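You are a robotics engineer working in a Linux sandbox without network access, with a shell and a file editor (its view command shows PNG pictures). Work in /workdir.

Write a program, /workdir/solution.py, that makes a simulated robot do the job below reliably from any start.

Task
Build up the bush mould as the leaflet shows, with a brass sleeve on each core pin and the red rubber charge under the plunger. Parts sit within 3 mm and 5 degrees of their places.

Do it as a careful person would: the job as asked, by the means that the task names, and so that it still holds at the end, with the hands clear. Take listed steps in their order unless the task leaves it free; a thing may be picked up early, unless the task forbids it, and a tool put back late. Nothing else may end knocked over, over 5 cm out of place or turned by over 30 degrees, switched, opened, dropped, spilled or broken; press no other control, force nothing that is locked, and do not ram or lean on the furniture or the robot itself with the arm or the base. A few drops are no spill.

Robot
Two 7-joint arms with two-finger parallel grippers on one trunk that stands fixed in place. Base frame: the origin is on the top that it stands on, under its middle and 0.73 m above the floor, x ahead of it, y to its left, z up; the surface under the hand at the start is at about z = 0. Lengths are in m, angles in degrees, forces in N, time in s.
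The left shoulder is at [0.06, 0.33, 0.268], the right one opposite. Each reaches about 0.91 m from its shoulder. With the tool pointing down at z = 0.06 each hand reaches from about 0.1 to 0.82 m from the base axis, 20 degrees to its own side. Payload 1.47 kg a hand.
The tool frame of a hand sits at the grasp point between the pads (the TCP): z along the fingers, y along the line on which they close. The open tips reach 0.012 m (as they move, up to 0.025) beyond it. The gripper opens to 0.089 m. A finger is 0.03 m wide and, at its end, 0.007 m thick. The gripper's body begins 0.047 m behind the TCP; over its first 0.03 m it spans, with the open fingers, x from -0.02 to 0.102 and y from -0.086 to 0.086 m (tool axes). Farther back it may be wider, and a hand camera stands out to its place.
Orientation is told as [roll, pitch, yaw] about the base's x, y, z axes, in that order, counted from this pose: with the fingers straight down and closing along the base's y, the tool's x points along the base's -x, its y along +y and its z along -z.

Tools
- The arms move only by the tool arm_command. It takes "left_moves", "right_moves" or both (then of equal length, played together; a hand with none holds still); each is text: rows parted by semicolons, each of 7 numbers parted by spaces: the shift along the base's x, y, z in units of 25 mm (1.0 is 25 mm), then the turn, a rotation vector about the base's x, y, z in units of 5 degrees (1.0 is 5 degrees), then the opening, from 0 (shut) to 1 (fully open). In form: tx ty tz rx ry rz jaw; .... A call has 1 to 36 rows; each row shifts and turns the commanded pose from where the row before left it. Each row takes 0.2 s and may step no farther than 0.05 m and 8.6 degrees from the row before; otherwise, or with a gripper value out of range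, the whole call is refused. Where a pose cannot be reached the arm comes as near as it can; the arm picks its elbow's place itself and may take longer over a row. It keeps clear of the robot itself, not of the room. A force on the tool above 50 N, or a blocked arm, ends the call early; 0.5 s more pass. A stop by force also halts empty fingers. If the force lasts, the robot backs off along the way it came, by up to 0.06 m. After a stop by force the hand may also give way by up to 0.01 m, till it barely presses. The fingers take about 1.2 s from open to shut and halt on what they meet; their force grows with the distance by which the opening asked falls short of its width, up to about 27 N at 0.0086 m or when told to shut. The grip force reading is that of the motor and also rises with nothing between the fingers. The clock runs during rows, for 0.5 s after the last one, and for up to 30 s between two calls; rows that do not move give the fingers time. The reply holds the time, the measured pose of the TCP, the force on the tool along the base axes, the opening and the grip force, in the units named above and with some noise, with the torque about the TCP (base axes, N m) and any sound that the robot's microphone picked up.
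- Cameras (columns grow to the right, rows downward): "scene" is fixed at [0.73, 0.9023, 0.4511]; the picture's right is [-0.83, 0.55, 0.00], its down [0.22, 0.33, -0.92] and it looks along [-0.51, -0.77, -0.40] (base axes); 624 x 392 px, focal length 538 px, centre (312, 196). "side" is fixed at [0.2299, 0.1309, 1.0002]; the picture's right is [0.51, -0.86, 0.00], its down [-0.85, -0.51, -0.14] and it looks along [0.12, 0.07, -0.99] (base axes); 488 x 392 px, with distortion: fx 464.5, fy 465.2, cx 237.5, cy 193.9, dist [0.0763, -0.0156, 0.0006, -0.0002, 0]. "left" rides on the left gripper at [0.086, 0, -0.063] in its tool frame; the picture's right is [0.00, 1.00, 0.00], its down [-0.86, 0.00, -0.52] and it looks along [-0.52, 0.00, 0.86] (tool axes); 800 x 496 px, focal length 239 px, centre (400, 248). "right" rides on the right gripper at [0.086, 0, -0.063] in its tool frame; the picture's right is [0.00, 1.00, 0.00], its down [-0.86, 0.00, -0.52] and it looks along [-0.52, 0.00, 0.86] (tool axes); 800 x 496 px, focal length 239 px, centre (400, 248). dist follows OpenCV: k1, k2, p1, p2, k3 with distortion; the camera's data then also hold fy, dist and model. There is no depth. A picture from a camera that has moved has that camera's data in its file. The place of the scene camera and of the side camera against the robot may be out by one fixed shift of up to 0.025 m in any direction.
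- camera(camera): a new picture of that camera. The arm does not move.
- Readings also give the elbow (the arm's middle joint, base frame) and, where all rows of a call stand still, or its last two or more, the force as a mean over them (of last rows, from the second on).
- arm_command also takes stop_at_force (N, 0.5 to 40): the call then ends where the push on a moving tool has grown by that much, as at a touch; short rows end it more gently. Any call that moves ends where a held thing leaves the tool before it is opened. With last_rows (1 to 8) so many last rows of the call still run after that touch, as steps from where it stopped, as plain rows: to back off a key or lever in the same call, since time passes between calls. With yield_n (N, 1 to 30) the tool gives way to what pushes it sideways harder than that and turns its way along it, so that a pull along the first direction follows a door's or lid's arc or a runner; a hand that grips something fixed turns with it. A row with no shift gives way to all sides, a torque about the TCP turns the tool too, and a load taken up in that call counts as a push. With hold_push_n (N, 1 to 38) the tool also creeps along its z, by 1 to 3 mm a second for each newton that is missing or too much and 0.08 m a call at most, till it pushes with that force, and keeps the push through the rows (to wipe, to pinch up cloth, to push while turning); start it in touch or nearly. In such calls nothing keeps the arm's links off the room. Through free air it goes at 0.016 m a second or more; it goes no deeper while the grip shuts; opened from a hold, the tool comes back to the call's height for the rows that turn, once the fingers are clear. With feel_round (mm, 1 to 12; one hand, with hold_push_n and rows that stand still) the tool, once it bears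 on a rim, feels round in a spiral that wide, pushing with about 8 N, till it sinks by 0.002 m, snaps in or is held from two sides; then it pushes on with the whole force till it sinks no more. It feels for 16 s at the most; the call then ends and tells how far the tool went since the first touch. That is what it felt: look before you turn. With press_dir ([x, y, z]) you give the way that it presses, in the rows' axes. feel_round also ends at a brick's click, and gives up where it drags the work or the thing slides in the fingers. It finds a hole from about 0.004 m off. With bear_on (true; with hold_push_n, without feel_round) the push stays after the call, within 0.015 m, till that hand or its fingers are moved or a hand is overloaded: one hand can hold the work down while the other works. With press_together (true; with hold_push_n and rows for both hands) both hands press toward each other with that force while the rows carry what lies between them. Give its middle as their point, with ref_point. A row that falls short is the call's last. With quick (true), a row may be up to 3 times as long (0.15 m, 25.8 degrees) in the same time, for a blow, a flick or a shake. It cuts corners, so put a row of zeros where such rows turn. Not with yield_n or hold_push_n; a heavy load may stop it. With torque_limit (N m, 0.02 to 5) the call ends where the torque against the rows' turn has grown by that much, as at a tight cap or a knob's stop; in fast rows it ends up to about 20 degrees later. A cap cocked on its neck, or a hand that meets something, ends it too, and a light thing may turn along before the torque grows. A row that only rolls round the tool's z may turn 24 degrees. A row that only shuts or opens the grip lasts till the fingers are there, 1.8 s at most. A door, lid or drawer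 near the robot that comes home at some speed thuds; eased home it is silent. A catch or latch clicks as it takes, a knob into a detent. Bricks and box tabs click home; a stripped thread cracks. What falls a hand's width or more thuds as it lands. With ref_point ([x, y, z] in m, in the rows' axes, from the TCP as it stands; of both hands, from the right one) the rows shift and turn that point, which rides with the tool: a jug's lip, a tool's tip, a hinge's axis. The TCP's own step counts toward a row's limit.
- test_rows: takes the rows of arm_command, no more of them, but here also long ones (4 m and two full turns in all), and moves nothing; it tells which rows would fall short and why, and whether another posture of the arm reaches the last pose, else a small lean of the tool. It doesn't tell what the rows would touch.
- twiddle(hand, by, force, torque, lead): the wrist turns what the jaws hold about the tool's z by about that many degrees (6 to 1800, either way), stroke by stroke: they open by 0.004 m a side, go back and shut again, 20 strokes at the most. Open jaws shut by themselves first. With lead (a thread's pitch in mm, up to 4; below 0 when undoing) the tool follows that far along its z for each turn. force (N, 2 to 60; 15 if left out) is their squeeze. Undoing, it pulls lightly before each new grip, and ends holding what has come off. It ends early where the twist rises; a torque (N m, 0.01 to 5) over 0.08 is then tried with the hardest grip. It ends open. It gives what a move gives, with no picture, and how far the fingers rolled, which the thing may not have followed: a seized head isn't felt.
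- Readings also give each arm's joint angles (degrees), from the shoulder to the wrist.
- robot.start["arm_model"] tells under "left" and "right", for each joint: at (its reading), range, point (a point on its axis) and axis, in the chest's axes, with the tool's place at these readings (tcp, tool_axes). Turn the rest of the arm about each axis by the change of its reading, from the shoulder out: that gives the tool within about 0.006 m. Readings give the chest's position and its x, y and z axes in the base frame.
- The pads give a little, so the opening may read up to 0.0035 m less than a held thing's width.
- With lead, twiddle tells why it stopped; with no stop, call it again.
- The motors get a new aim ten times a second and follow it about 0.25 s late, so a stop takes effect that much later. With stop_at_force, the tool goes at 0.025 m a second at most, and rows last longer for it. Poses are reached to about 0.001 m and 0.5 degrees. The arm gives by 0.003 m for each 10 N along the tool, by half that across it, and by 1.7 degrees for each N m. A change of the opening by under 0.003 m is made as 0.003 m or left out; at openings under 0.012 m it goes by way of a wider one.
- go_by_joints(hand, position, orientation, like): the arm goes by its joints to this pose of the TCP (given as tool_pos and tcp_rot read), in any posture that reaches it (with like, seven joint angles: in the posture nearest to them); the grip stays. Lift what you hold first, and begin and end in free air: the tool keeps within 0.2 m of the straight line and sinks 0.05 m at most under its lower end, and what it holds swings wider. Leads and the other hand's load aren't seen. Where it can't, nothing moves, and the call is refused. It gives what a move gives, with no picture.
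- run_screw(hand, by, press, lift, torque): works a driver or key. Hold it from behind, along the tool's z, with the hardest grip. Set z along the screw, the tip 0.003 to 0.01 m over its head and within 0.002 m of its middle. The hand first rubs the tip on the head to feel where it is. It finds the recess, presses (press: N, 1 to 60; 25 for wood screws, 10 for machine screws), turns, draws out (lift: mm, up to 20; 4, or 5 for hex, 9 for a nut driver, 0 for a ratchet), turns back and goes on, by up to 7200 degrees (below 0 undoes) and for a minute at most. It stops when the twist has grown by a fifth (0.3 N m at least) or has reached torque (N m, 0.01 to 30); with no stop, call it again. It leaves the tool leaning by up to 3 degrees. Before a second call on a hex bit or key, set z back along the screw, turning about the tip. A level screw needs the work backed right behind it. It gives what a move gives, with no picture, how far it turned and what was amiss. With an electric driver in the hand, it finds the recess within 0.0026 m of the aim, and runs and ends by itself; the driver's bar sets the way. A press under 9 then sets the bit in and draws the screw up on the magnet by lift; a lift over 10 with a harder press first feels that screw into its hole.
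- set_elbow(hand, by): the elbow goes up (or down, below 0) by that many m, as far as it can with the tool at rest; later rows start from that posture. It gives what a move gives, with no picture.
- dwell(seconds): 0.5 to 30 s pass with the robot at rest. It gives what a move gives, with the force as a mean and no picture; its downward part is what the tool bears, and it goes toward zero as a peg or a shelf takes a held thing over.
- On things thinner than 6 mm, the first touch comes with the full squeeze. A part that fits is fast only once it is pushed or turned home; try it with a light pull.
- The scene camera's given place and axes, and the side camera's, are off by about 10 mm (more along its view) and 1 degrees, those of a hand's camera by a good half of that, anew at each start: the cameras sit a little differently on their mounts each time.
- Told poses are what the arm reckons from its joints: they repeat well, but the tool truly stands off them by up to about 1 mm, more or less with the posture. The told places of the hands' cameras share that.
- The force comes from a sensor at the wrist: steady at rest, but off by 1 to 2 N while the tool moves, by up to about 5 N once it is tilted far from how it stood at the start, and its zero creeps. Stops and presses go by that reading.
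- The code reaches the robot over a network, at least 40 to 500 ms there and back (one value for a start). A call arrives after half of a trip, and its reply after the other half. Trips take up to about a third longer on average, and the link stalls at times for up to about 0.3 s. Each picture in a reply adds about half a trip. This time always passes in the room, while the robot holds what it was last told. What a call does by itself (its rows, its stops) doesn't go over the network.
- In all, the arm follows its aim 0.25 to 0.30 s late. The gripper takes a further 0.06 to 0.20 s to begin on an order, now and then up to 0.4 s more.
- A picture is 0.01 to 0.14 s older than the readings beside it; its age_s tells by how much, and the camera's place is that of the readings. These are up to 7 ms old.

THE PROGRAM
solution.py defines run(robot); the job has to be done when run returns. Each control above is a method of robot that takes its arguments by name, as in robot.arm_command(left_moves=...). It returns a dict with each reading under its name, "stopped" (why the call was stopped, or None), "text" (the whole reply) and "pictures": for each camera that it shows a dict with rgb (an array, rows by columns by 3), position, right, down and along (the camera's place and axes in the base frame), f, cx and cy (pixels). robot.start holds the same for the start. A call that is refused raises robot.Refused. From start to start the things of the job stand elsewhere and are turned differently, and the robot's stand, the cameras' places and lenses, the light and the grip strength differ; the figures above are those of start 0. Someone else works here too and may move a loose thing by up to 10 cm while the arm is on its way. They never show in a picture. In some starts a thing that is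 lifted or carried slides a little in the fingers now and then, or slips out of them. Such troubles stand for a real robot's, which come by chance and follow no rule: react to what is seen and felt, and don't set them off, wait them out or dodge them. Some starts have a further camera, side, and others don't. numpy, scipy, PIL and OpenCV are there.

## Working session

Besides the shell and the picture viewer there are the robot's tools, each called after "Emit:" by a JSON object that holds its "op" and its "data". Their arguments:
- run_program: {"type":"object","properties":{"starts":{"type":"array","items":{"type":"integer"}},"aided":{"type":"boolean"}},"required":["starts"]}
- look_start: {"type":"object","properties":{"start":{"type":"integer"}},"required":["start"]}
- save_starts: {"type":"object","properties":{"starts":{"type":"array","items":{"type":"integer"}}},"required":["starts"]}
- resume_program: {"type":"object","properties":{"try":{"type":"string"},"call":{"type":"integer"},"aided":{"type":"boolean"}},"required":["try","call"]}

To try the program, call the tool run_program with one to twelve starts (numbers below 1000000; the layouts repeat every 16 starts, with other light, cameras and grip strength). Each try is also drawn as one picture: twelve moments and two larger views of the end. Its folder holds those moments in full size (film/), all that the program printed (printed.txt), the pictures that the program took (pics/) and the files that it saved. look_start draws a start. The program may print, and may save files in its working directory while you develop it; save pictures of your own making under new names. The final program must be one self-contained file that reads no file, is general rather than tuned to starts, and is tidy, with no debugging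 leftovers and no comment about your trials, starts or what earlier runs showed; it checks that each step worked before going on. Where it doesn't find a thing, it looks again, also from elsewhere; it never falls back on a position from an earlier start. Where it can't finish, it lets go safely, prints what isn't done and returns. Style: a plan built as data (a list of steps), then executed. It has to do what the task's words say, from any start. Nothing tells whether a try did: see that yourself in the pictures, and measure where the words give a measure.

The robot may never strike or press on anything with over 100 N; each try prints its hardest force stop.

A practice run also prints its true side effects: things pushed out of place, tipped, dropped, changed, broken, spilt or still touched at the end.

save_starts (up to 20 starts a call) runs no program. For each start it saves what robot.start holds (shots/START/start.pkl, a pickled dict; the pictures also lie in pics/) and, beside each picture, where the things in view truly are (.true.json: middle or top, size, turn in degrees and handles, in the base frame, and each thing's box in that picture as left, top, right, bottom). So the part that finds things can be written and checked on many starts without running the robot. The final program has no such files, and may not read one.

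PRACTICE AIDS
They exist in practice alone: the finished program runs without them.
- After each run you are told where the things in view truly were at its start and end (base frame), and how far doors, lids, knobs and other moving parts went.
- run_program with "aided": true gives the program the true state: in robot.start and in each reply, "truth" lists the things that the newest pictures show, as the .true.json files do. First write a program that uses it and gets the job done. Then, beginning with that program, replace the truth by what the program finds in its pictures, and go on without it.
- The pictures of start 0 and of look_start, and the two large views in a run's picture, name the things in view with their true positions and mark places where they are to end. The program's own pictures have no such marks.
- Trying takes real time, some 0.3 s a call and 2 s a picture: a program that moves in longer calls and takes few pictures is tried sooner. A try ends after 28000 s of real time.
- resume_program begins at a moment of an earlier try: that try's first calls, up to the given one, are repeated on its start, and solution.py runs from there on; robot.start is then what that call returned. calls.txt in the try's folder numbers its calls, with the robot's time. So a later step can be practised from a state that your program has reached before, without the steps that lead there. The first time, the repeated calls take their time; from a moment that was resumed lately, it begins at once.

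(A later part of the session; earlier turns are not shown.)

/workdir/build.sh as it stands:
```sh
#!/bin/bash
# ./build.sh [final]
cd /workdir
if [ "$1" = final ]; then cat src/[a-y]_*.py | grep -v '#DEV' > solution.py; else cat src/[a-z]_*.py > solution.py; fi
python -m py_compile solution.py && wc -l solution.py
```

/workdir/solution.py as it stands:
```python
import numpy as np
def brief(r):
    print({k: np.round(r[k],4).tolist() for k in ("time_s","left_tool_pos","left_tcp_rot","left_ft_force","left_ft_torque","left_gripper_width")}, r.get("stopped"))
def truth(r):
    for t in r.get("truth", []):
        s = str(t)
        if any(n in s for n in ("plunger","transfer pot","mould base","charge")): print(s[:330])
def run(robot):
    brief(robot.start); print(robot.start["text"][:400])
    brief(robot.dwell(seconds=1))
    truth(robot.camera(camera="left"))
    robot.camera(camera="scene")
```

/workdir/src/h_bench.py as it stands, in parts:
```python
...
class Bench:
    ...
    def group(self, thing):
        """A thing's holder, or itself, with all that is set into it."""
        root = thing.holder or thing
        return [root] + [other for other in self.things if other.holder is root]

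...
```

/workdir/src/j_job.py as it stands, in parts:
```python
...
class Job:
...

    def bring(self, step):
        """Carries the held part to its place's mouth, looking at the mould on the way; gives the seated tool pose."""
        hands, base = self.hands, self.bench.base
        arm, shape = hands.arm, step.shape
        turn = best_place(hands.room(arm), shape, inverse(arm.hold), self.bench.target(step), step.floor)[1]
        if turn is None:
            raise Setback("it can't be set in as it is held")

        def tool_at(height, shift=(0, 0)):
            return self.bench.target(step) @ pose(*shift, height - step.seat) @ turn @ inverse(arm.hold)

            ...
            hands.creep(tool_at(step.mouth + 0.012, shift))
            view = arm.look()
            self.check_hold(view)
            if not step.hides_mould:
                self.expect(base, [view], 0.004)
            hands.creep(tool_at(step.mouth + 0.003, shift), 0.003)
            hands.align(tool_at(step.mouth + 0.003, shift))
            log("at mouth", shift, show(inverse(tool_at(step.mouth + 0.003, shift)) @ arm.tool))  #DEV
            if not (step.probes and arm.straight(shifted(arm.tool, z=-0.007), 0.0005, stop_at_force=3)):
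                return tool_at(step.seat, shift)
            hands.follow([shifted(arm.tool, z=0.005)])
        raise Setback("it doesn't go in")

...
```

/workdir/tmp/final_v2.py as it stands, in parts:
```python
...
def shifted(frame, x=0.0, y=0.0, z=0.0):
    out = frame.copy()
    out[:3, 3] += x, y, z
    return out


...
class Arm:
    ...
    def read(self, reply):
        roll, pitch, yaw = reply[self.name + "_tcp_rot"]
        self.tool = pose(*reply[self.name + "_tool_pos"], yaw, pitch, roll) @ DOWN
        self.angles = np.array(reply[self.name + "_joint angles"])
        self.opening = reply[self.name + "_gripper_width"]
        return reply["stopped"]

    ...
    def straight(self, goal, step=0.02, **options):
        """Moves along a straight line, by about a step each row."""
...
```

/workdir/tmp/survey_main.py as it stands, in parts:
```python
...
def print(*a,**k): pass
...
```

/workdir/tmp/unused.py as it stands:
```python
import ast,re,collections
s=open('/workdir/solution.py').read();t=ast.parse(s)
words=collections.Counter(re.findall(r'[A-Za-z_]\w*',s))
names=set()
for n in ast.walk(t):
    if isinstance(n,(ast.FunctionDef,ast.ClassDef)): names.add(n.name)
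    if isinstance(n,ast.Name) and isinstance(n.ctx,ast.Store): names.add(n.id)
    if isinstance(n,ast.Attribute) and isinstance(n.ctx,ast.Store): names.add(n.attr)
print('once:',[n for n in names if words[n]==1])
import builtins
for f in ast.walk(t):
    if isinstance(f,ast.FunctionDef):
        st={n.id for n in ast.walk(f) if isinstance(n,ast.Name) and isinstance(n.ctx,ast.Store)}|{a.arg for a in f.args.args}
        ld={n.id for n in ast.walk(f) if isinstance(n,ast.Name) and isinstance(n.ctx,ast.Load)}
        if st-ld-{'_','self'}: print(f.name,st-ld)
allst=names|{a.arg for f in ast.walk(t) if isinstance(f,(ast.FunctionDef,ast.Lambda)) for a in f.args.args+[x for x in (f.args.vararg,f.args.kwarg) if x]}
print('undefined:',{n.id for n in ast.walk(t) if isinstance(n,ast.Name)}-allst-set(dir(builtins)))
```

```bash
cd /workdir && cp tmp/final_v2.py solution.py && cp -r src src_v8 && python - <<'EOF'
p='src/j_job.py'
s=open(p).read()
old='''            if not (step.probes and arm.straight(shifted(arm.tool, z=-0.007), 0.0005, stop_at_force=3)):
                return tool_at(step.seat, shift)
'''
assert old in s, [l for l in s.splitlines() if 'probes' in l]
new='''            if not step.probes or self.enters():
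                return tool_at(step.seat, shift)
'''
s=s.replace(old,new)
old2='''    def bring(self, step):'''
new2='''    def enters(self):
        """Whether the held part passes the rim under it; a brush stops one light push, a catch stops both."""
        arm = self.hands.arm
        inside = shifted(arm.tool, z=-0.007)
        return not all(arm.straight(inside, 0.0005, stop_at_force=3) for _ in range(2))

    def bring(self, step):'''
assert s.count(old2)==1
s=s.replace(old2,new2)
open(p,'w').write(s)
EOF
./build.sh final; diff tmp/final_v2.py solution.py; sed -n 560,1010p solution.py
```

```text
1933 solution.py
1778a1779,1784
>     def enters(self):
>         """Whether the held part passes the rim under it; a brush stops one light push, a catch stops both."""
>         arm = self.hands.arm
>         inside = shifted(arm.tool, z=-0.007)
>         return not all(arm.straight(inside, 0.0005, stop_at_force=3) for _ in range(2))
> 
1813c1819
<             if not (step.probes and arm.straight(shifted(arm.tool, z=-0.007), 0.0005, stop_at_force=3)):
---
>             if not step.probes or self.enters():
            self.by_joints(self.parked)

    def set_opening(self, opening):
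        self.jaw = float(np.clip(opening / FULL_OPENING, 0, 1))
        self.follow([self.tool])

    def release(self):
        self.held = None
        self.set_opening(self.opening + 0.009)

    def look(self):
        return View(self.robot.camera(camera=self.name)["pictures"][self.name], self)


# ---------------------------------------------------------------------------------------------------
# Seeing: fitting known outlines to the pictures of the hand cameras
# ---------------------------------------------------------------------------------------------------

def spread(x, y, z, roll, pitch, yaw):
    """How far a pose may be off, in millimetres and degrees."""
    return np.r_[np.array([x, y, z]) * MM, np.radians([roll, pitch, yaw])]


STANDING = spread(15, 15, 0.5, 0.2, 0.2, 8)
STANDING_ROD = spread(15, 15, 0.5, 0.2, 0.2, 0.01)
LEANING_ROD = spread(15, 15, 10, 0.01, 20, 8)
CAMERA_MOUNT = spread(6, 6, 8, 0.6, 0.6, 0.6)


class View:
    """A picture of a hand camera, with the hand's state when it was taken."""

    def __init__(self, picture, arm):
        self.arm, self.tool, self.opening, self.load = arm, arm.tool, arm.opening, arm.load
        self.focal, self.centre = picture["f"], np.array([picture["cx"], picture["cy"]]) - 0.5
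        self.image = cv2.GaussianBlur(picture["rgb"].astype(np.float32), (0, 0), 0.7)
        self.size = np.array(self.image.shape[1::-1])

    @property
    def camera(self):
        return self.tool @ self.arm.mount

    def project(self, points):
        """Pixels of points, and which of them lie in the picture."""
        local = apply(inverse(self.camera), points)
        pixels = local[..., :2] / np.maximum(local[..., 2:], 1e-3) * self.focal + self.centre
        return pixels, (local[..., 2] > 0.058) & ((pixels > 3) & (pixels < self.size - 4)).all(-1)

    def behind_hand(self, points, grown=1.5 * MM):
        back = inverse(self.tool)
        eye, points = apply(back, self.camera[:3, 3]), apply(back, points)
        hidden = np.zeros(len(points), bool)
        for low, high in finger_boxes(self.opening) + [PALM_BOX]:
            hidden |= crosses_box(eye, points, np.array(low) - grown, np.array(high) + grown)
        return hidden

    def covered(self, points, grown=1.5 * MM):
        """Which points lie behind the hand or what it holds."""
        hidden = self.behind_hand(points, grown)
        return hidden | self.load.hides(self.camera[:3, 3], points, grown) if self.load else hidden

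    def sample(self, pixels):
        pixels = pixels.astype(np.float32)
        return cv2.remap(self.image, pixels[..., 0], pixels[..., 1], cv2.INTER_LINEAR, borderMode=cv2.BORDER_REPLICATE)

    def visible_edges(self, thing, scene):
        """The unhidden outline of a thing: its points, their pixels, the normals there, the darker sides."""
        eye = self.camera[:3, 3]
        step = np.clip(5 * np.linalg.norm(thing.middle - eye) / self.focal, 0.002, 0.008)
        points, directions, dark_left = outline(thing.shape, apply(inverse(thing.pose), eye), step)
        points, directions = apply(thing.pose, points), directions @ thing.pose[:3, :3].T
        pixels, seen = self.project(points)
        run = self.project(points + 0.1 * MM * directions)[0] - pixels
        seen &= np.linalg.norm(run, axis=1) > 0.3 * 0.1 * MM * self.focal / np.linalg.norm(points - eye, axis=1)
        if seen.any():
            seen &= ~(self.behind_hand(points, 0.5 * MM) if thing is self.arm.held else self.covered(points))
            if not (thing.shape.radius or thing.shape.rounding):
                seen &= ~thing.hides(eye, points)
            for other in scene:
                if other not in (thing, self.arm.held) and np.linalg.norm(other.middle - thing.middle) < 0.2:
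                    seen &= ~other.hides(eye, points)
        normals = unit(run[seen])[:, ::-1] * (-1, 1)
        return points[seen], pixels[seen], normals, dark_left[seen]

    def find_edges(self, pixels, normals, dark_left, reach):
        """How far along each normal the likeliest edge lies, and how plain it is (0 to 1)."""
        offsets = np.arange(-2 * reach - 1.5, 2 * reach + 1.6, 0.5)
        lines = pixels[:, None] + offsets[:, None] * normals[:, None]
        sideways = normals[:, None, ::-1] * (1, -1)
        profile = sum(self.sample(lines + side * sideways) for side in (-1.2, 0, 1.2)) / 3
        change = profile[:, 2:] - profile[:, :-2]
        slope = np.linalg.norm(change, axis=2)
        before, here, after = slope[:, :-2], slope[:, 1:-1], slope[:, 2:]
        contrast = here / (profile[:, 2:-2].mean(2) + 60)
        plain = contrast ** 2 / (contrast ** 2 + 0.035 ** 2) * ((here >= before) & (here > after))
        plain *= ~dark_left[:, None] | (change[:, 1:-1].sum(2) > 0)
        places = offsets[2:-2] + 0.25 * (before - after) / np.minimum(before - 2 * here + after, -1e-6)
        liking = plain * np.minimum(contrast, 0.4) ** 0.3 * np.exp(-0.5 * (offsets[2:-2] / reach) ** 2)
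        best = np.arange(len(pixels)), liking.argmax(1)
        return np.where(plain[best] > 0, places[best], 0), plain[best]


@dataclass
class Unknown:
    """Things that move as one, with the pivot and the spread of their doubtful pose."""
    things: list
    pivot: np.ndarray
    spread: np.ndarray
    moved: np.ndarray = field(default_factory=lambda: np.zeros(6))

    def move(self, step):
        motion = self.pivot @ twist(step) @ inverse(self.pivot)
        self.pivot, self.moved = motion @ self.pivot, self.moved + step
        for thing in self.things:
            thing.pose = motion @ thing.pose


def resting(things):
    """The doubt about a group that rests on something level."""
    root = things[0]
    return Unknown(things, pose(*root.middle[:2], root.pose[2, 3], heading(root.pose)),
                   STANDING_ROD if root.shape.radius and root.upright else STANDING)


def fit(views, unknowns, scene=(), reach=6.0, calibrate=None):
    """Draws the outlines of things onto the edges in pictures; an arm's camera mount may be fitted as well."""
    count = 6 * len(unknowns) + 6
    stiffness = np.concatenate([unknown.spread for unknown in unknowns] + [CAMERA_MOUNT]) ** -2.0
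    mount_moved = np.zeros(6)
    for reach in np.r_[np.geomspace(reach, 1.2, 2 + int(2 * np.log2(reach))), 1.2]:
        rates, misses, weights = [], [], []
        for (index, unknown), view in itertools.product(enumerate(unknowns), views):
            for thing in unknown.things:
                points, pixels, normals, dark_left = view.visible_edges(thing, scene)
                if len(points) < 4:
                    continue
                miss, plain = view.find_edges(pixels, normals, dark_left, reach)
                local = apply(inverse(view.camera), points)
                pull = np.c_[normals * view.focal, -((pixels - view.centre) * normals).sum(1)] / local[:, 2:]
                turned = pull @ view.camera[:3, :3].T @ unknown.pivot[:3, :3]
                rate, levers = np.zeros((len(points), count)), apply(inverse(unknown.pivot), points)
                rate[:, 6 * index:6 * index + 6] = np.c_[turned, np.cross(levers, turned)]
                if view.arm is calibrate:
                    rate[:, -6:] = -np.c_[pull, np.cross(local, pull)]
                rates.append(rate)
                misses.append(miss)
                weights.append(plain)
        if not rates:
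            return
        rates, misses, weights = np.vstack(rates), np.concatenate(misses), np.concatenate(weights)
        moved, step = np.concatenate([unknown.moved for unknown in unknowns] + [mount_moved]), np.zeros(count)
        for scale in np.array([1.0, 0.7, 0.5, 0.4, 0.4]) * reach:
            trust = weights / (1 + ((misses - rates @ step) / scale) ** 2) ** 2 / (1 + reach / 2) ** 2
            step = np.linalg.solve(rates.T @ (rates * trust[:, None]) + np.diag(stiffness),
                                   rates.T @ (trust * misses) - stiffness * moved)
        for index, unknown in enumerate(unknowns):
            unknown.move(step[6 * index:6 * index + 6])
        if calibrate:
            calibrate.mount, mount_moved = calibrate.mount @ twist(step[-6:]), mount_moved + step[-6:]


def support(views, things, scene=()):
    """The share of the things' visible outlines that lies on edges in the pictures, in both directions alike."""
    total, count = 0.0, 4
    for view in views:
        met, expected = np.zeros((2, 2)), 0.5 * np.eye(2)
        for thing in things:
            _, pixels, normals, dark_left = view.visible_edges(thing, scene)
            if len(pixels):
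                miss, plain = view.find_edges(pixels, normals, dark_left, 1.0)
                met += normals.T @ (normals * (plain * np.exp(-0.5 * miss ** 2))[:, None])
                expected += normals.T @ normals
        total += (np.trace(expected) - 1) * np.sqrt(max(np.linalg.det(met), 0) / np.linalg.det(expected))
        count += np.trace(expected) - 1
    return float(total / count)


def move_group(things, frame):
    motion = frame @ inverse(things[0].pose)
    for thing in things:
        thing.pose = motion @ thing.pose


def best_fit(views, things, scene, pivot, doubt, starts, reach, solids=()):
    """Fits a group from several starts about a pivot; keeps the best result outside the solids, gives its support."""
    before, results = things[0].pose, []
    for start in starts:
        move_group(things, pivot @ start @ inverse(pivot) @ before)
        fit(views, [Unknown(things, pivot @ start, doubt)], scene, reach)
        possible = not any(things[0].overlaps(solid) for solid in solids)
        results.append((support(views, things, scene) if possible else 0.0, things[0].pose))
    share, frame = max(results, key=lambda result: result[0])
    move_group(things, frame)
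    return share


def fit_resting(views, things, scene, starts, reach=4.0, solids=()):
    """Fits a group by moving it along the level face that it rests on; gives its support."""
    before, doubt = things[0].pose, resting(things)
    share = best_fit(views, things, scene, doubt.pivot, doubt.spread, starts, reach, solids)
    after = things[0].pose @ inverse(before) @ doubt.pivot
    move_group(things, pose(*after[:2, 3], doubt.pivot[2, 3], heading(after)) @ inverse(doubt.pivot) @ before)
    return share


def fit_leaning(views, rod, scene, solids):
    """Fits a lying rod as one that leans on something, with either end down; gives its support."""
    shape, middle = rod.shape, rod.middle
    starts = [pose(z=shape.radius + shape.height / 2 * abs(np.sin(np.radians(slope))) - middle[2], pitch=slope)
              for slope in (-45, -30, -15, 15, 30, 45)]
    pivot = pose(*middle, bearing_of(rod.pose[:, 2]))
    share = best_fit(views, [rod], scene, pivot, LEANING_ROD, starts, 5.0, solids)
    rod.pose = pose(*rod.middle, bearing_of(rod.pose[:, 2]), tilt(rod.pose)) @ pose(z=-shape.height / 2)
    return share if rod.bottom > -0.003 else 0.0


# ---------------------------------------------------------------------------------------------------
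# Searching: where on the bench do the pictures look like a thing?
# ---------------------------------------------------------------------------------------------------

WORK_AREA = ((0.0, -0.30), (1.0, 0.80))
REACHED_AREA = ((-0.1, -0.8), (1.0, 0.9))
LEAFLET_AREA = ((0.2, -0.6), (1.1, 0.6))


def ramp(values, low, high):
    return np.clip((values - low) / (high - low), 0, 1)


def colour_layers(tones):
    """How much each pixel is of each colour, from log colours relative to the bench's."""
    light, red, blue = tones.mean(-1), tones[..., 0] - tones[..., 1], tones[..., 2] - tones[..., 1]
    grey = ramp(np.abs(red), 0.25, 0.13) * ramp(np.abs(blue - 0.04), 0.25, 0.14)
    return {"black": ramp(light, -0.6, -1.2), "dark": ramp(light, -0.2, -0.55) * grey,
            "steel": ramp(light, -0.6, -0.3) * grey, "blue": ramp(blue - red, 0.3, 0.5),
            "red": ramp(red, 0.32, 0.5), "brass": ramp(blue, -0.18, -0.4) * ramp(red, 0.5, 0.35)}


def bench_colour(view):
    """The colour of the bare bench in a picture: the brighter half of what it shows of the work area."""
    grid = np.mgrid[0.05:0.9:0.01, -0.1:0.5:0.01, 0:1].reshape(3, -1).T
    pixels, seen = view.project(grid)
    seen &= ~view.covered(grid)
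    colours = view.sample(pixels[seen][None])[0] if seen.sum() > 20 else view.image.reshape(-1, 3)
    return np.median(colours[colours.sum(1) >= np.median(colours.sum(1))], axis=0)


def hand_mask(view):
    """0 where the hand or its load covers a picture, else 1."""
    columns, rows = np.meshgrid(*(np.arange(2, size, 4) for size in view.size))
    rays = np.c_[(np.c_[columns.ravel(), rows.ravel()] - view.centre) / view.focal, np.ones(rows.size)]
    free = ~view.covered(apply(view.camera, rays), 4 * MM).reshape(rows.shape)
    return cv2.resize(free.astype(np.float32), tuple(view.size))


def marks(layer, weight, points, directions=None):
    """Template marks (layer, point, direction, weight) that share a weight."""
    directions = [None] * len(points) if directions is None else directions
    return [(layer, point, direction, weight / len(points)) for point, direction in zip(points, directions)]


def level_loop(length, width, z):
    return corners((-length / 2, -width / 2, z), (length / 2, width / 2, z))[[0, 4, 6, 2]]


def template(shape):
    """The marks by which a thing that stands on the bench is known."""
    top = shape.height
    if shape is LEAFLET:
        rules = [(on_leaflet(-0.2, up), on_leaflet(0.2, up)) for up in LEAFLET_RULES[1:5]]
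        picture = np.array([on_leaflet(x, 0.047) for x in (0.035, 0.05, 0.15, 0.165)])
        return marks("edge", 2.0, *along_edges(rules, 0.02)) + marks("blue", 0.5, picture)
    if shape is SLEEVE:
        out = marks("black", 0.3, np.array([(0, 0, top)]))
        for z in top * np.array([0.35, 0.6, 0.85]):
            out += marks(shape.colour, 0.3, circle(0, 0, z, shape.radius / 2, 4))
            out += marks(shape.colour, -0.3, circle(0, 0, z, shape.radius + 0.007, 8))
        return out
    if shape.radius:
        return (marks(shape.name, 1.0, np.outer([0.15, 0.4, 0.65, 0.9], (0, 0, top)))
                + marks("edge", 0.5, *along_loop(circle(0, 0, top, shape.radius - TAPER / 2, 24), 0.003)))
    out = marks("edge", 1.0, *along_loop(level_loop(shape.length, shape.width, top), 0.008))
    face = along_loop(level_loop(shape.length - 0.014, shape.width - 0.014, top), 0.016)[0]
    if shape.colour:
        out += marks(shape.colour, 0.7, face) + marks("busy", -0.3, face)
    if shape.colour not in ("", "steel"):
        out += marks(shape.colour, -0.5, along_loop(level_loop(shape.length + 0.02, shape.width + 0.02, top), 0.02)[0])
    if shape.colour and shape.holes:
        out += marks("black", 0.5, np.array([(x, y, top) for x, y, _ in shape.holes]))
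    return out


def fallen_template(shape):
    """The marks of a thing that lies on its side, along x."""
    if not shape.radius:
        thing, above = Thing(shape, on_side(shape)), np.array([0, 0, 1.0])
        points, directions = along_edges([apply(thing.pose, edge) for edge in straight_edges(shape)], 0.006)
        seen = ~thing.hides(above, points) & (np.abs(directions[:, 2]) < 0.5) & (points[:, 2] > 0.008)
        return marks("edge", 1.0, points[seen], directions[seen])
    length, size = shape.height, shape.radius
    ends = level_loop(length, 2 * size, size)
    axis = along_edges([((-length / 2, 0, size), (length / 2, 0, size))], 0.004)
    around = along_loop(level_loop(length + 0.012, 2 * size + 0.012, size), 0.006)[0]
    colour = {SLEEVE: "brass", GUIDE_PIN: "black", CORE_PIN: "busy"}[shape]
    return (marks("edge", 0.7, *along_edges([ends[:2], ends[2:]], 0.004))
            + marks("edge", 0.5, *along_edges([ends[1:3], ends[::3]], 0.003))
            + marks(colour, 0.6, axis[0]) + marks(colour, -0.4, around))


def joint_template(things):
    """The marks of a thing with what is set into it, as far as they show from above, in the frame of the first."""
    out = []
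    for thing in things:
        if len(things) > 1 and thing.shape in (CORE_PIN, SLEEVE):
            continue
        local = inverse(things[0].pose) @ thing.pose
        for layer, point, direction, weight in template(thing.shape):
            place = apply(thing.pose, point)
            if not any(other.hides(place + (0, 0, 1), place[None])[0] for other in things if other is not thing):
                turned = None if direction is None else local[:3, :3] @ direction
                out.append((layer, apply(local, point), turned, weight))
    return out


def flanks(layers, rays, radius):
    """How much each cell lies between two edges that run away from the camera, as an upright rod's do."""
    x, y = unit(rays).astype(np.float32).transpose(2, 0, 1)
    along_ray = layers["cos"] * (x * x - y * y) + layers["sin"] * 2 * x * y
    rows, columns = np.indices(x.shape, np.float32)
    return np.minimum(*(cv2.remap(along_ray, columns + side * x, rows - side * y, cv2.INTER_LINEAR)
                        for side in (radius, -radius)))


class Chart:
    """Pictures laid onto level planes over a part of the bench, and averaged there."""

    MARGIN = 0.1

    def __init__(self, views, area, cell):
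        self.views = [(view, bench_colour(view), hand_mask(view)) for view in views]
        self.cell, self.origin = cell, np.array(area[0]) - self.MARGIN
        self.xs, self.ys = (np.arange(low - self.MARGIN, high + self.MARGIN, cell) for low, high in zip(*area))
        self.levels = {}

    def grid(self, z):
        return np.stack(np.meshgrid(self.xs, self.ys, [z], indexing="ij"), -1)[:, :, 0]

    def level(self, z):
        """The layers of the plane at a height: colours, edges by their doubled angle, busyness and pins."""
        z = round(z / self.cell) * self.cell
        if z not in self.levels:
            grid, sums, total = self.grid(z), {}, 0.02 * len(self.views)
            for view, bench, mask in self.views:
                pixels, seen = view.project(grid)
                weight = seen * cv2.remap(mask, *pixels.astype(np.float32).transpose(2, 0, 1), cv2.INTER_LINEAR)
                weight = (weight * unit(grid - view.camera[:3, 3])[..., 2] ** 2).astype(np.float32)
                tones = np.log((view.sample(pixels) + 15) / (bench + 15))
                across, along = (cv2.Sobel(tones, -1, *order) / 8 for order in ((0, 1), (1, 0)))
                scale = 1 / ((across ** 2 + along ** 2).sum(2) + 0.06 ** 2)
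                layers = colour_layers(tones) | {
                    "cos": (along ** 2 - across ** 2).sum(2) * scale, "sin": -2 * (across * along).sum(2) * scale,
                    "busy": 1 - 0.06 ** 2 * scale}
                for pin in (CORE_PIN, GUIDE_PIN):
                    layers[pin.name] = flanks(layers, (grid - view.camera[:3, 3])[..., :2], pin.radius / self.cell)
                for name, layer in layers.items():
                    sums[name] = sums.get(name, 0) + weight * layer
                total = total + weight
            self.levels[z] = {name: cv2.GaussianBlur(layer / total, (0, 0), 0.7) for name, layer in sums.items()}
        return self.levels[z]

    def bare_spots(self, things):
        """Places of the bench around some things, each with the radius that is bare but for those things."""
        layers, every = self.level(0.0), int(0.02 / self.cell)
        taken = np.any([thing.contains(self.grid(0.0), 0.02) for thing in things], 0)
        bare = taken | (layers["steel"] > 0.5) & (layers["busy"] < 0.3)
        radius = cv2.distanceTransform(bare.astype(np.uint8), cv2.DIST_L2, 3) * self.cell
        regions = cv2.connectedComponents((radius > 0.02).astype(np.uint8))[1]
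        radius[regions != np.bincount(regions[taken & (regions > 0)], minlength=1).argmax()] = 0
        return np.dstack([self.grid(0.0)[..., :2], radius])[::every, ::every].reshape(-1, 3)

    def best_poses(self, pattern, period, count, z=0.0, solids=()):
        """The free poses at a height at which a template fits best, each with its share of the full score."""
        size = max(np.hypot(*mark[1][:2]) for mark in pattern)
        pad = int(size / self.cell) + 2
        padded = {}
        shape = len(self.xs), len(self.ys)
        best, best_yaw = np.full(shape, -1.0), np.zeros(shape)
        for yaw in np.linspace(0, period, int(np.radians(period) * size / (1.8 * self.cell)) + 1, endpoint=False):
            turn, score = pose(yaw=yaw), np.zeros(shape, np.float32)
            for layer, point, direction, weight in pattern:
                terms = [(layer, weight)]
                if layer == "edge":
                    doubled = 2 * (np.arctan2(direction[1], direction[0]) + np.radians(yaw))
                    terms = [("cos", weight * np.cos(doubled)), ("sin", weight * np.sin(doubled))]
                x, y = np.rint(apply(turn, point)[:2] / self.cell).astype(int) + pad
                for name, factor in terms:
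                    key = name, round(point[2] / self.cell)
                    if key not in padded:
                        padded[key] = np.pad(self.level(z + point[2])[name], pad)
                    score += np.float32(factor) * padded[key][x:x + shape[0], y:y + shape[1]]
            best_yaw[score > best] = yaw
            best = np.maximum(best, score)
        if solids:
            best[np.any([thing.contains(self.grid(z + 0.004), 0.003) for thing in solids], 0)] = -1
        if z:
            best[~np.any([thing.contains(self.grid(z - 0.001)) for thing in solids], 0)] = -1
        edge, apart = int(self.MARGIN / self.cell), int(min(0.012 + size / 8, size) / self.cell)
        inner = best[edge:-edge, edge:-edge]
        poses, full = [], sum(max(mark[3], 0) for mark in pattern)
        for _ in range(count):
            x, y = np.array(np.unravel_index(inner.argmax(), inner.shape)) + edge
            if best[x, y] > 0:
                poses.append((pose(self.xs[x], self.ys[y], z, best_yaw[x, y]), best[x, y] / full))
            best[max(x - apart, 0):x + apart + 1, max(y - apart, 0):y + apart + 1] = -1
        return poses


# ---------------------------------------------------------------------------------------------------
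# Planning: room for the hand, grips and routes
# ---------------------------------------------------------------------------------------------------

TRAVEL_HEIGHT = 0.098  # what hangs lowest from a hand passes over every pin at this height
UPRIGHT_RISE = 0.032   # so far up a hand always goes straight, to get off pins and out of holes
PAD_DEPTH = 0.008      # from the finger tips to the middle of what they hold
GRAZING = 0.0012       # how close the tips come to the face that a rod lies on


def balls(points, radius):
    return np.c_[points, np.full(len(points), radius)]


def trunk_balls(arms):
    """The arms' columns and the mast between them."""
    mast = [balls(spaced((0, 0, 0), (0, 0, 0.06), 0.01), 0.049),
            balls(spaced((-0.09, 0, 0.098), (0.058, 0, 0.098), 0.01), 0.032),
            balls(spaced((0, 0, 0.11), (-0.2, 0, 0.76), 0.02), 0.035)]
    return np.vstack(mast + [balls(spaced((*arm.shoulder[:2], 0), arm.shoulder, 0.015), 0.068) for arm in arms])


class Room:
    """What one arm has to keep clear of while the other one is parked."""

    def __init__(self, arm, arms, things):
        self.arm = arm
        bulky = [trunk_balls(arms)]
        for other in arms:
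            if other is not arm:
                there = distance(other.tool, other.parked) < 0.02
                centres, radii = other.links(other.angles if there else other.postures(other.parked)[0])
                bulky += [np.c_[centres[0], radii + 0.02], balls([other.shoulder], 0.14),
                          balls(apply(other.parked, [(0, 0, -0.02), (0.03, 0, -0.1)]), 0.11)]
```

```bash
cd /workdir && sed -n 1010,1480p solution.py
```

```text
                          balls(apply(other.parked, [(0, 0, -0.02), (0.03, 0, -0.1)]), 0.11)]
        bulky += [balls(thing.skin(), 0.008) for thing in things if thing.shape is LEAFLET]
        self.bulky = np.vstack(bulky)
        self.all = np.vstack(bulky + [balls(thing.skin(), 0) for thing in things if thing.shape is not LEAFLET])

    def around(self, frame, boxes):
        """The least gap between some boxes in a frame and anything in the room, up to 3 cm."""
        low, high = np.array(boxes).transpose(1, 0, 2)
        local = (self.all[:, :3] - frame[:3, 3]) @ frame[:3, :3]
        reach = self.all[:, 3:] + 0.03
        near = ((local > low.min(0) - reach) & (local < high.max(0) + reach)).all(1)
        outside = np.maximum(np.maximum(low[:, None] - local[near], local[near] - high[:, None]), 0)
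        return (np.linalg.norm(outside, axis=2) - self.all[near, 3]).min(initial=0.03)

    def hand_gap(self, tool, opening):
        over_bench = apply(tool, HAND_CORNERS)[:, 2].min()
        return min(over_bench, self.around(tool, finger_boxes(opening) + HAND_BOXES))

    def load_gap(self, shape, frame):
        return self.around(frame, [((-shape.length / 2, -shape.width / 2, 0),
                                    (shape.length / 2, shape.width / 2, shape.height))])

    def arm_gap(self, angles):
        """The least gap around the wrist and forearm of a posture."""
        centres, radii = self.arm.links(angles)
        beyond = np.linalg.norm(centres[0] - self.arm.shoulder, axis=1) > 0.22
        apart = np.linalg.norm(centres[0][beyond, None] - self.bulky[:, :3], axis=2)
        return min((apart - radii[beyond, None] - self.bulky[:, 3]).min(), (centres[0, :, 2] - radii).min())

    def gap(self, tools, opening):
        """The least gap around the arm and its load over some tool poses; negative if one is out of reach."""
        postures, reached = self.arm.postures(tools)
        if not reached.all():
            return -1.0
        gaps = [min(self.hand_gap(tool, opening), self.arm_gap(angles)) for tool, angles in zip(tools, postures)]
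        if self.arm.held:
            gaps += [self.load_gap(self.arm.held.shape, tool @ self.arm.hold) for tool in tools]
        return min(gaps)

    def way_up(self, tool, opening, height, upright=UPRIGHT_RISE):
        """Poses that lead up by a height, and the hand's least gap; where it is tight they back out along the tool."""
        rises, ways = np.linspace(0, height, int(height / 0.015) + 2)[1:], []
        for drift in (np.zeros(2), tool[:2, 2] / min(tool[2, 2], -0.7)):
            way = [shifted(tool, *drift * max(rise - upright, 0), rise) for rise in rises]
            ways.append((way, min(self.hand_gap(stop, opening) for stop in way)))
            if ways[-1][1] > min(0.005, self.hand_gap(tool, opening) - MM):
                break
        return max(ways, key=lambda way: way[1])

    def route(self, goal, opening):
        """A free path from the tool's pose to a goal, swinging about the shoulder; None if there is none."""
        arm = self.arm
        start, end = arm.to_polar(arm.tool), arm.to_polar(goal)
        needed = min(0.012, self.gap([goal], opening) - MM, max(self.gap([arm.tool], opening), 0) - MM)
        if needed < -MM:
            return None
        for rise, (inner, outer) in itertools.product((0, 0.05, 0.12, 0.2, 0.28), ((0, 1), (0.3, 0.55), (0.3, 0.36))):
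            stops = [start, start.copy(), end.copy(), end]
            for stop in stops[1:3]:
                stop[1] = np.clip(stop[1], inner, outer)
                stop[2] = max(stop[2], min(start[2], end[2]) + rise)
            path = []
            for a, b in zip(stops, stops[1:]):
                change = np.abs(b - a)
                count = max(np.hypot(np.radians(change[0]) * max(a[1], b[1]), np.hypot(*change[1:3])) / 0.03,
                            (abs((b - a)[0] + (b - a)[3]) + change[4:].sum()) / 7.5)
                path += [arm.from_polar(*stop) for stop in np.linspace(a, b, int(np.ceil(count)) + 1)[1:]]
            path = path or [goal]
            if self.gap(path[:-1] or path, opening) >= needed:
                return path
        return None


def pad_frame(shape):
    """The middle of the pads in the tool frame, when they hold a shape."""
    return pose(z=tip_reach(shape.width) - PAD_DEPTH)


def pads_over_tips(slant):
    """How high the middle of the pads is over their lowest corner when the tool slants."""
    return PAD_DEPTH * np.cos(np.radians(slant)) + 0.015 * abs(np.sin(np.radians(slant)))


def lowest_tip(tool, opening):
    return apply(tool, np.vstack([corners(*box) for box in finger_boxes(opening)[::4]]))[:, 2].min()


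def raised(tool, height):
    """The tool moved straight up or down till its open finger tips are at a height."""
    return shifted(tool, z=height - lowest_tip(tool, 0.02))


def turns_of(shape):
    """The turns about the upright that leave a thing looking the same."""
    return [pose(yaw=yaw) for yaw in (range(0, 360, 15) if shape.radius else (0, 180))]


@dataclass
class Grip:
    pads: np.ndarray         # the middle of the pads in the thing's frame, with the tool's axes
    span: float              # how wide the thing is between the fingers
    margin: float            # the room on each side of it as they come down
    cost: float
    skew: float = 0.0        # a sideways lean at the pick only, for the farthest reach
    arm: Arm = None
    turn: np.ndarray = None  # which way round the thing is taken

    @property
    def opening(self):
        return min(self.span + 2 * self.margin, FULL_OPENING)

    def pick_tool(self, thing):
        return thing.pose @ self.turn @ self.pads @ pose(roll=self.skew) @ inverse(pad_frame(thing.shape))

    def hold(self, thing, tool):
        """The thing's pose in the tool frame once the fingers have shut at a pose and drawn it between them."""
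        off = inverse(thing.pose @ self.turn @ self.pads) @ tool @ pad_frame(thing.shape)
        pitch = np.degrees(np.arctan2(off[0, 2], off[2, 2]))
        return pad_frame(thing.shape) @ inverse(self.pads @ pose(off[0, 3], 0, off[2, 3], pitch=pitch))


def bearing_offset(shape, tips, lean):
    """How far aside of their middle leaning pads bear on a flat part."""
    pad = apply(pose(z=tips + pads_over_tips(lean), pitch=lean), np.mgrid[-15:16, 0:1, -8:30].reshape(3, -1).T * MM)
    return 0.0 if shape.radius else pad[pad[:, 2] < shape.height, 0].mean()


def upright_grips(shape, tip_heights, centred=False, skews=(0,)):
    """Grips from above on a standing part, with the pads bearing on its middle or beside it."""
    offsets = (0,) if shape.radius or centred else (0, -0.012, 0.012, -0.024, 0.024)
    grips = []
    for (rank, tips), lean in itertools.product(enumerate(tip_heights), (0, 7, -7, 14, -14, 21, -21, 28, -28)):
        pads = pose(-bearing_offset(shape, tips, lean), 0, tips + pads_over_tips(lean), pitch=lean) @ DOWN
        for offset, margin, skew in itertools.product(offsets, (0.007, 0.0035), skews):
            cost = 0.8 * rank + (lean / 16) ** 2 + (offset / 0.014) ** 2 + 0.6 * (margin < 0.005) + (skew / 9) ** 2
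            if not (skew and (offset or rank or margin < 0.005)):
                grips.append(Grip(shifted(pads, offset), shape.width, margin, cost, skew))
    return grips


def lying_grips(shape):
    """Slanting grips by the pads' corners, which let a lying rod be stood up."""
    grips = []
    for margin, side, lean, along in itertools.product((0.013, 0.008, 0.004), (1, -1), (30, 38, 45, 52, 60),
                                                       (0, 0.012, -0.012)):
        over = GRAZING + pads_over_tips(90 - lean) - shape.radius
        tips = max(shape.height / 2 - 0.016, 0.002) + along
        pads = pose(side * over, 0, tips + pads_over_tips(lean), pitch=side * lean) @ DOWN
        hand = apply(pads @ inverse(pad_frame(shape)), HAND_CORNERS)
        if 0.002 <= tips <= max(shape.height - 0.024, 0.002) and hand[:, 2].min() > 0.007:
            cost = 100 * (0.013 - margin) + ((lean - 38) / 15) ** 2 + 50 * abs(along)
            grips.append(Grip(pads, shape.width, margin, cost))
    return grips


def scooping_grips(shape):
    """Grips from above at any angle to a lying rod, which only get it out of a corner."""
    grips = []
    for margin, angle, lean, aside in itertools.product((0.008, 0.003), range(0, 180, 15), (0, 15, -15, 30, -30),
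                                                        (0, 0.007, -0.007, 0.014, -0.014)):
        across, along = np.abs([np.cos(np.radians(angle)), np.sin(np.radians(angle))])
        if abs(aside + 0.015 * np.sign(lean)) < 0.016:
            pads = pose(shape.radius - GRAZING - pads_over_tips(lean), 0, shape.height / 2, pitch=90)
            span = across * shape.width + along * shape.height
            cost = 100 * (0.008 - margin + abs(aside)) + along + 2 * across * along + (lean / 20) ** 2
            grips.append(Grip(pads @ pose(yaw=angle) @ pose(aside, pitch=lean), span, margin, cost))
    return grips


def best_pose(room, tools, width, opening, clear_height, bound, upright=np.inf):
    """Of some tool poses, the one that is best reached from above and has most room: (cost, index)."""
    above = [shifted(tool, z=clear_height) for tool in tools]
    postures, reached = room.arm.postures(tools + above)
    elbow, wrist = postures[:len(tools), 3], postures[:len(tools), 6]
    strain = 0.4 * (wrist / 180) ** 2 + 0.5 * ramp(elbow, 55, 36) + 0.5 * ramp(elbow, 172, 179)
    for tried in room.arm.tried:
        strain += [float(distance(tool, tried) < 0.015 and angle_between(tool, tried) < 20) for tool in tools]
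    best = bound, None
    for index in sorted(np.flatnonzero(reached.reshape(2, -1).all(0)), key=lambda index: strain[index]):
        tool = tools[index]
        if strain[index] >= best[0]:
            break
        gap = min(room.hand_gap(tool, opening), room.hand_gap(tool, width) + MM)
        if gap > MM and lowest_tip(tool, width) > 0:
            gap = min(gap, room.arm_gap(postures[index]), room.arm_gap(postures[len(tools) + index]),
                      room.way_up(tool, opening, clear_height, upright)[1])
            cost = strain[index] + 4 * ramp(gap, 0.008, 0) ** 2
            if gap > MM and cost < best[0]:
                best = cost, index
    return best


def best_place(room, shape, tool, target, floor, bound=20.0):
    """Which way round a thing, held by a tool pose in its frame, is best set at a target: (cost, turn)."""
    turns, clear_height = turns_of(shape), max(TRAVEL_HEIGHT - target[2, 3], 0.04)
    places = [target @ turn @ tool for turn in turns]
    places = [shifted(place, z=max(0, floor + 0.005 - lowest_tip(place, shape.width))) for place in places]
    cost, index = best_pose(room, places, shape.width, shape.width + 0.008, clear_height, bound)
    return cost, None if index is None else turns[index]


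def plan_grip(rooms, thing, grips, target=None, floor=0.0):
    """The easiest of some grips that takes a thing and, if there is a target, sets it there above a floor."""
    shape, turns, best = thing.shape, turns_of(thing.shape), None
    clear_height = max(TRAVEL_HEIGHT - thing.bottom, 0.04)
    if not thing.upright:
        turns = [end @ pose(yaw=yaw) for end in (pose(), pose(z=shape.height, roll=180)) for yaw in (0, 180)]
    options = [(arm_cost + grip.cost, room, grip) for room, arm_cost in rooms for grip in grips]
    for cost, room, grip in sorted(options, key=lambda option: option[0]):
        bound = (best.cost if best else 20.0) - cost
        if bound <= 0:
            break
        picks = [replace(grip, turn=turn).pick_tool(thing) for turn in turns]
        pick_cost, pick = best_pose(room, picks, shape.width, grip.opening, clear_height, bound, UPRIGHT_RISE)
        place_cost, turn = 0.0, pose()
        if pick is not None and target is not None:
            tool = grip.pads @ inverse(pad_frame(shape))
            place_cost, turn = best_place(room, shape, tool, target, floor, bound - pick_cost)
        if pick is not None and turn is not None:
            best = replace(grip, cost=cost + pick_cost + place_cost, arm=room.arm, turn=turns[pick])
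    return best


# ---------------------------------------------------------------------------------------------------
# Keeping track of the things
# ---------------------------------------------------------------------------------------------------

SURE, PLAIN, LIKELY = 0.66, 0.55, 0.42  # support: in any picture, in pictures from all round, if nothing fits better
FAINT, FAIR = 0.2, 0.6                  # template scores
FOUND = 0.3                             # support times template score that a thing needs at a new place
STAY = [pose()]
NUDGES = STAY + [pose(x, y) for x, y in ((0.005, 0), (-0.005, 0), (0, 0.005), (0, -0.005))]

# How a part may lie amiss in the pot: the charge aside of the middle, the plunger with one end on the rim
AMISS = {CHARGE: NUDGES[1:], PLUNGER: [pose(z=0.0035, pitch=pitch) for pitch in (-4.5, 4.5)]}
ROD_IN_PLACE, PLATE_IN_PLACE = spread(0.5, 0.5, 4, 0.5, 0.5, 0.01), spread(3, 3, 1.5, 1.5, 1.5, 3)


def period_of(thing):
    """By how much a thing has to turn on the bench to look the same again; 0 if it always does."""
    if thing.shape.radius:
        return 0 if thing.upright else 180
    return 360 if thing.shape in (BLOCK, LEAFLET) or not thing.upright else 180


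@dataclass
class Sighting:
    pose: np.ndarray
    support: float
    score: float = FAIR
    holder: Thing = None

    @property
    def merit(self):
        return self.support * self.score


class Bench:
    """What is known of the things, and how pictures bring that up to date."""

    def __init__(self):
        self.base, self.block, self.leaflet, self.pot = (Thing(shape, pose()) for shape in (BASE, BLOCK, LEAFLET, POT))
        self.things = [self.base, self.block, self.leaflet, self.pot]
        self.things += [Thing(shape, pose()) for shape in (PLATE, CHARGE, PLUNGER, SLEEVE, SLEEVE, SLEEVE)]
        self.things += [Thing(shape, pose(*at, STORE_FLOOR), self.block) for shape in STORES for at in STORES[shape]]
        self.missing = [thing for thing in self.things if not thing.holder]
        self.spots = np.zeros((0, 3))  # where parts may be put down, and how much room there is

    @property
    def scene(self):
        return [thing for thing in self.things if (thing.holder or thing) not in self.missing]

    def group(self, thing):
        """A thing's holder, or itself, with all that is set into it."""
        root = thing.holder or thing
        return [root] + [other for other in self.things if other.holder is root]

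    def lose(self, thing):
        root = thing.holder or thing
        if root not in self.missing:
            self.missing.append(root)

    def accept(self, thing, sighting):
        move_group(self.group(thing), sighting.pose)
        thing.holder = sighting.holder
        if thing in self.missing:
            self.missing.remove(thing)

    def target(self, step):
        """Where a step's part is to end."""
        play = inverse(self.base.pose) @ self.pot.pose if step.follows_pot and self.pot.holder else pose()
        aside = pose(*step.follows_pot * play[:2, 3], 0, wrap(heading(play), 180))
        return self.base.pose @ pose(step.x, 0, step.seat) @ aside

    def filled(self, shape, place):
        return any(distance(thing.pose, place) < 0.008
                   for thing in self.things if thing.holder and thing.shape is shape)

    def is_done(self, step):
        return self.filled(step.shape, self.target(step))

    def undone(self, plan):
        return [step for step in plan if not self.is_done(step)]

    def free_spots(self, shape):
        """Where there is room to put a part down, the nearest to the mould first."""
        room = np.hypot(shape.length, shape.height) / 2 + 0.02
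        spots = self.spots[self.spots[:, 2] > room] * (1, 1, 0)
        for thing in self.scene:
            if thing.shape is not LEAFLET and thing.bottom < 0.005:
                spots = spots[~thing.contains(spots, room + 0.02)]
        return spots[np.argsort(np.linalg.norm(spots - self.base.middle, axis=1))]

    def in_socket(self, thing, place, holder, views):
        """How a part shows in a place of the block or the mould; it counts as set in only if it sits true."""
        before, rod, fits = thing.pose, bool(thing.shape.radius), []
        for starts in [STAY, AMISS[thing.shape]] if thing.shape in AMISS and len(views) > 1 else [STAY]:
            thing.pose = place
            share = best_fit(views, [thing], self.scene, place, ROD_IN_PLACE if rod else PLATE_IN_PLACE, starts, 5.0)
            fits.append((share, inverse(place) @ thing.pose))
        thing.pose, (share, off) = before, fits[-1] if fits[-1][0] > fits[0][0] + 0.05 else fits[0]
        if (distance(off, pose()) > TOLERANCE or angle_between(off, pose()) > TURN_TOLERANCE - 1
                or tilt(off) > TURN_TOLERANCE / 2 or thing.shape is CHARGE and np.hypot(*off[:2, 3]) > CENTRED):
            return Sighting(place @ off, share)
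        return Sighting(place if rod else place @ pose(*off[:2, 3], 0, heading(off)), share, FAIR, holder)

    def in_sockets(self, thing, views):
        places = [(self.block.pose @ pose(*at, STORE_FLOOR), self.block) for at in STORES.get(thing.shape, ())]
        places += [(self.target(step), self.base) for step in PLAN if step.shape is thing.shape]
        return [self.in_socket(thing, *place, views) for place in places if not self.filled(thing.shape, place[0])]

    def sightings(self, views, chart, thing, count, starts=STAY, fallen=False):
        """Where a thing's group shows, the best first; a fallen part may be on its side, or on or in another thing."""
        things = self.group(thing)
        root, before, shape = things[0], things[0].pose, things[0].shape
        others = [other for other in self.scene if other not in things]
        solids = [other for other in others if other.shape is not LEAFLET]
        found, postures, levels = [], [pose() if root.upright else on_side(shape)], {max(round(root.bottom, 3), 0.0)}
        if fallen and shape not in (BASE, BLOCK):
            found, postures = self.in_sockets(root, views), [pose(), on_side(shape)]
            levels = {0.0} | {round(other.top, 3) for other in solids if other.shape.boxes}
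        for posture, z in itertools.product(postures, levels):
            move_group(things, posture)
            pattern = joint_template(things) if root.upright else fallen_template(shape)
            for frame, score in chart.best_poses(pattern, period_of(root), 2 if z else count, z, solids):
                if score > FAINT:
                    move_group(things, frame @ posture)
                    share = fit_resting(views, things, others + things, starts, 3.0 if len(views) > 3 else 4.0, solids)
                    found.append(Sighting(root.pose, share, score))
                    if (fallen and shape.radius and not root.upright and share < 0.75
                            and any(solid.contains(root.middle, shape.height / 2) for solid in solids)):
                        share = fit_leaning(views, root, others + things, solids)
                        found.append(Sighting(root.pose, share - 0.05, score))
        move_group(things, before)
        return sorted((sighting for sighting in found if sighting.support > 0), key=lambda sighting: -sighting.merit)

    def observe(self, thing, views):
        """Finds a thing's group at its last place or near it; tells how far it has moved, or None."""
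        things = self.group(thing)
        root, before, middle = things[0], things[0].pose, things[0].middle
        for starts in (STAY, NUDGES):
            move_group(things, before)
            share = fit_resting(views, things, self.scene, starts)
            if share >= SURE:
                break
        else:
            chart = Chart(views, (middle[:2] - 0.13, middle[:2] + 0.13), 0.0015 if root.shape.radius else 0.002)
            found = self.sightings(views, chart, root, 4, NUDGES)
            if found and found[0].merit > FOUND and found[0].support > share + 0.08:
                move_group(things, found[0].pose)
            elif share < LIKELY:
                move_group(things, before)
                return None
        if root.upright:
            turn = heading(root.pose) - heading(before)
            move_group(things, root.pose @ pose(yaw=(wrap(turn, period_of(root)) if period_of(root) else 0.0) - turn))
        swing = np.radians(angle_between(root.pose, before)) * root.shape.length / 2
        moved = np.linalg.norm(root.middle - middle) + swing
        return moved


# ---------------------------------------------------------------------------------------------------
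# Moving about and looking
# ---------------------------------------------------------------------------------------------------

# Tool poses about the shoulder: bearing, radius, height, spin, pitch
TOUR = [(-45, 0.27, 0.33, 0, 0), (10, 0.27, 0.33, 0, 0), (25, 0.45, 0.33, 0, -15), (-10, 0.52, 0.33, 0, -15),
        (-42, 0.55, 0.33, 0, -15), (-40, 0.48, 0.33, -90, 0), (-5, 0.45, 0.33, -90, 0), (5, 0.45, 0.33, 90, 0),
        (-30, 0.48, 0.33, 90, 0)]
SWEEP = ([(bearing, 0.3, 0.33, 0, 0) for bearing in (-60, -20, 20, 60)]
         + [(bearing, 0.3, 0.33, 90, 0) for bearing in (45, 0, -45)])

# Tool poses about a place that is looked at: spin, height, sideways shift
ALL_ROUND = ((0, 0.16, 0), (-100, 0.13, 0), (-50, 0.075, 0), (40, 0.13, 0), (110, 0.075, 0))
FROM_THREE_SIDES = ((0, 0.16, 0.06), (-90, 0.14, -0.06), (90, 0.14, -0.06))


class Hands:
    """Both arms, one of them at work, and their ways about the bench."""

    def __init__(self, robot, bench):
        self.arms = self.left, self.right = Arm(robot, "left"), Arm(robot, "right")
        self.arm, self.bench = self.left, bench

    def room(self, arm, without=None):
        return Room(arm, self.arms, [thing for thing in self.bench.scene if thing not in (without, arm.held)])

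    def route(self, goal):
        arm = self.arm
        return self.room(arm).route(goal, max(arm.opening, arm.jaw * FULL_OPENING))

    def heed(self, stopped):
        if stopped:
            slipped = self.arm.held and not self.arm.grips
            raise Setback("the part has slipped out of the fingers" if slipped else "something is in the way")

    def follow(self, path):
        self.heed(self.arm.follow(path))

    def go(self, goal, roughly=False):
        """Takes the hand at work along a free route to a pose."""
        arm = self.arm
        self.rise()
        arm.lift_elbow()
        if arm.fell_short or arm.twisted:
            arm.unwind()
        if not arm.held and arm.opening > arm.jaw * FULL_OPENING + 0.005:
            self.follow([arm.tool])
        path = self.route(goal)
        if path is None:
            raise Setback("there is no free route")
        self.follow(path)
        arm.fell_short = distance(arm.tool, goal) > 0.004 or angle_between(arm.tool, goal) > 2.5
        if arm.fell_short and not roughly:
            raise Setback("the hand didn't get where it was sent")

    def creep(self, goal, step=0.005):
        """A straight move that ends at the first touch."""
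        self.heed(self.arm.straight(goal, step, stop_at_force=5))

    def align(self, goal):
        """Brings the tool closely to a pose; it comes in the same way each time, so that the joints' play repeats."""
        arm = self.arm
        away = shifted(goal, *1.2 * MM * unit(np.cross((0, 0, 1), goal[:3, 3] - arm.shoulder))[:2], 3 * MM)
        for _ in range(3):
            if np.linalg.norm((arm.tool - goal)[:2, 3]) < 0.45 * MM and angle_between(arm.tool, goal) < 0.6:
                return
            self.follow([away, away, goal])

    def rise(self):
        """Lifts the hand till it and its load are clear of everything on the bench."""
        arm = self.arm
        height = TRAVEL_HEIGHT - min(lowest_tip(arm.tool, 0.02), arm.load.bottom if arm.held else np.inf)
        if height > 0.003:
            way = self.room(arm).way_up(arm.tool, arm.opening, max(height, 0.012))[0]
            self.follow([shifted(arm.tool, z=0.002), shifted(arm.tool, z=0.006)] + way)

    def park(self):
        self.go(self.arm.parked)

    def engage(self, arm):
        """Makes an arm the one at work, with its camera calibrated and the other one out of the way."""
        if arm is not self.arm:
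            self.park()
            self.arm = arm
        if not arm.calibrated and self.bench.base not in self.bench.missing:
            self.calibrate()

    def unfold(self):
        """Brings both arms from wherever they stand into their elbow-up postures."""
        for arm in (self.right, self.left):
```

```bash
cd /workdir && grep -n -B3 -A3 "return moved" src/*.py; python - <<'EOF'
import re
L=open('solution.py').read().splitlines()
for i in range(1,len(L)):
    m=re.match(r'\s*return (\w+)$',L[i])
    if m and re.match(r'\s*'+m.group(1)+r' = ',L[i-1]): print(i,L[i-1],'|',L[i])
EOF
grep -n -i -E "trial|start [0-9]|earlier|run [0-9]|debug|todo|hack" solution.py
```

```text
src/h_bench.py-157-        swing = np.radians(angle_between(root.pose, before)) * root.shape.length / 2
src/h_bench.py-158-        moved = np.linalg.norm(root.middle - middle) + swing
src/h_bench.py-159-        log("seen", root.shape.name, share, show(root.pose), "moved %.1f" % (moved * 1000))  #DEV
src/h_bench.py:160:        return moved
src/h_bench.py-161-
src/h_bench.py-162-
1198                 best = cost, index |     return best
1229             best = replace(grip, cost=cost + pick_cost + place_cost, arm=room.arm, turn=turns[pick]) |     return best
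1387         moved = np.linalg.norm(root.middle - middle) + swing |         return moved
```

```bash
cd /workdir && python - <<'EOF'
p='src/h_bench.py'
s=open(p).read()
old=s[s.index("        moved = np.linalg.norm(root.middle - middle) + swing"):s.index("        return moved\n")+len("        return moved\n")]
s=s.replace(old,"        return np.linalg.norm(root.middle - middle) + swing\n")
open(p,'w').write(s)
EOF
./build.sh final; diff tmp/final_v2.py solution.py; awk 'length>120' solution.py; python tmp/unused.py; python -c "import ast;ast.parse(open('solution.py').read())"; cp solution.py tmp/final_v3.py
```

```text
1932 solution.py
1387,1388c1387
<         moved = np.linalg.norm(root.middle - middle) + swing
<         return moved
---
>         return np.linalg.norm(root.middle - middle) + swing
1778a1778,1783
>     def enters(self):
>         """Whether the held part passes the rim under it; a brush stops one light push, a catch stops both."""
>         arm = self.hands.arm
>         inside = shifted(arm.tool, z=-0.007)
>         return not all(arm.straight(inside, 0.0005, stop_at_force=3) for _ in range(2))
> 
1813c1818
<             if not (step.probes and arm.straight(shifted(arm.tool, z=-0.007), 0.0005, stop_at_force=3)):
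---
>             if not step.probes or self.enters():
once: []
undefined: {'setback', 'dataclass', 'np', 'field', 'cv2', 'itertools', 'Rotation', 'replace', 'refusal'}
```

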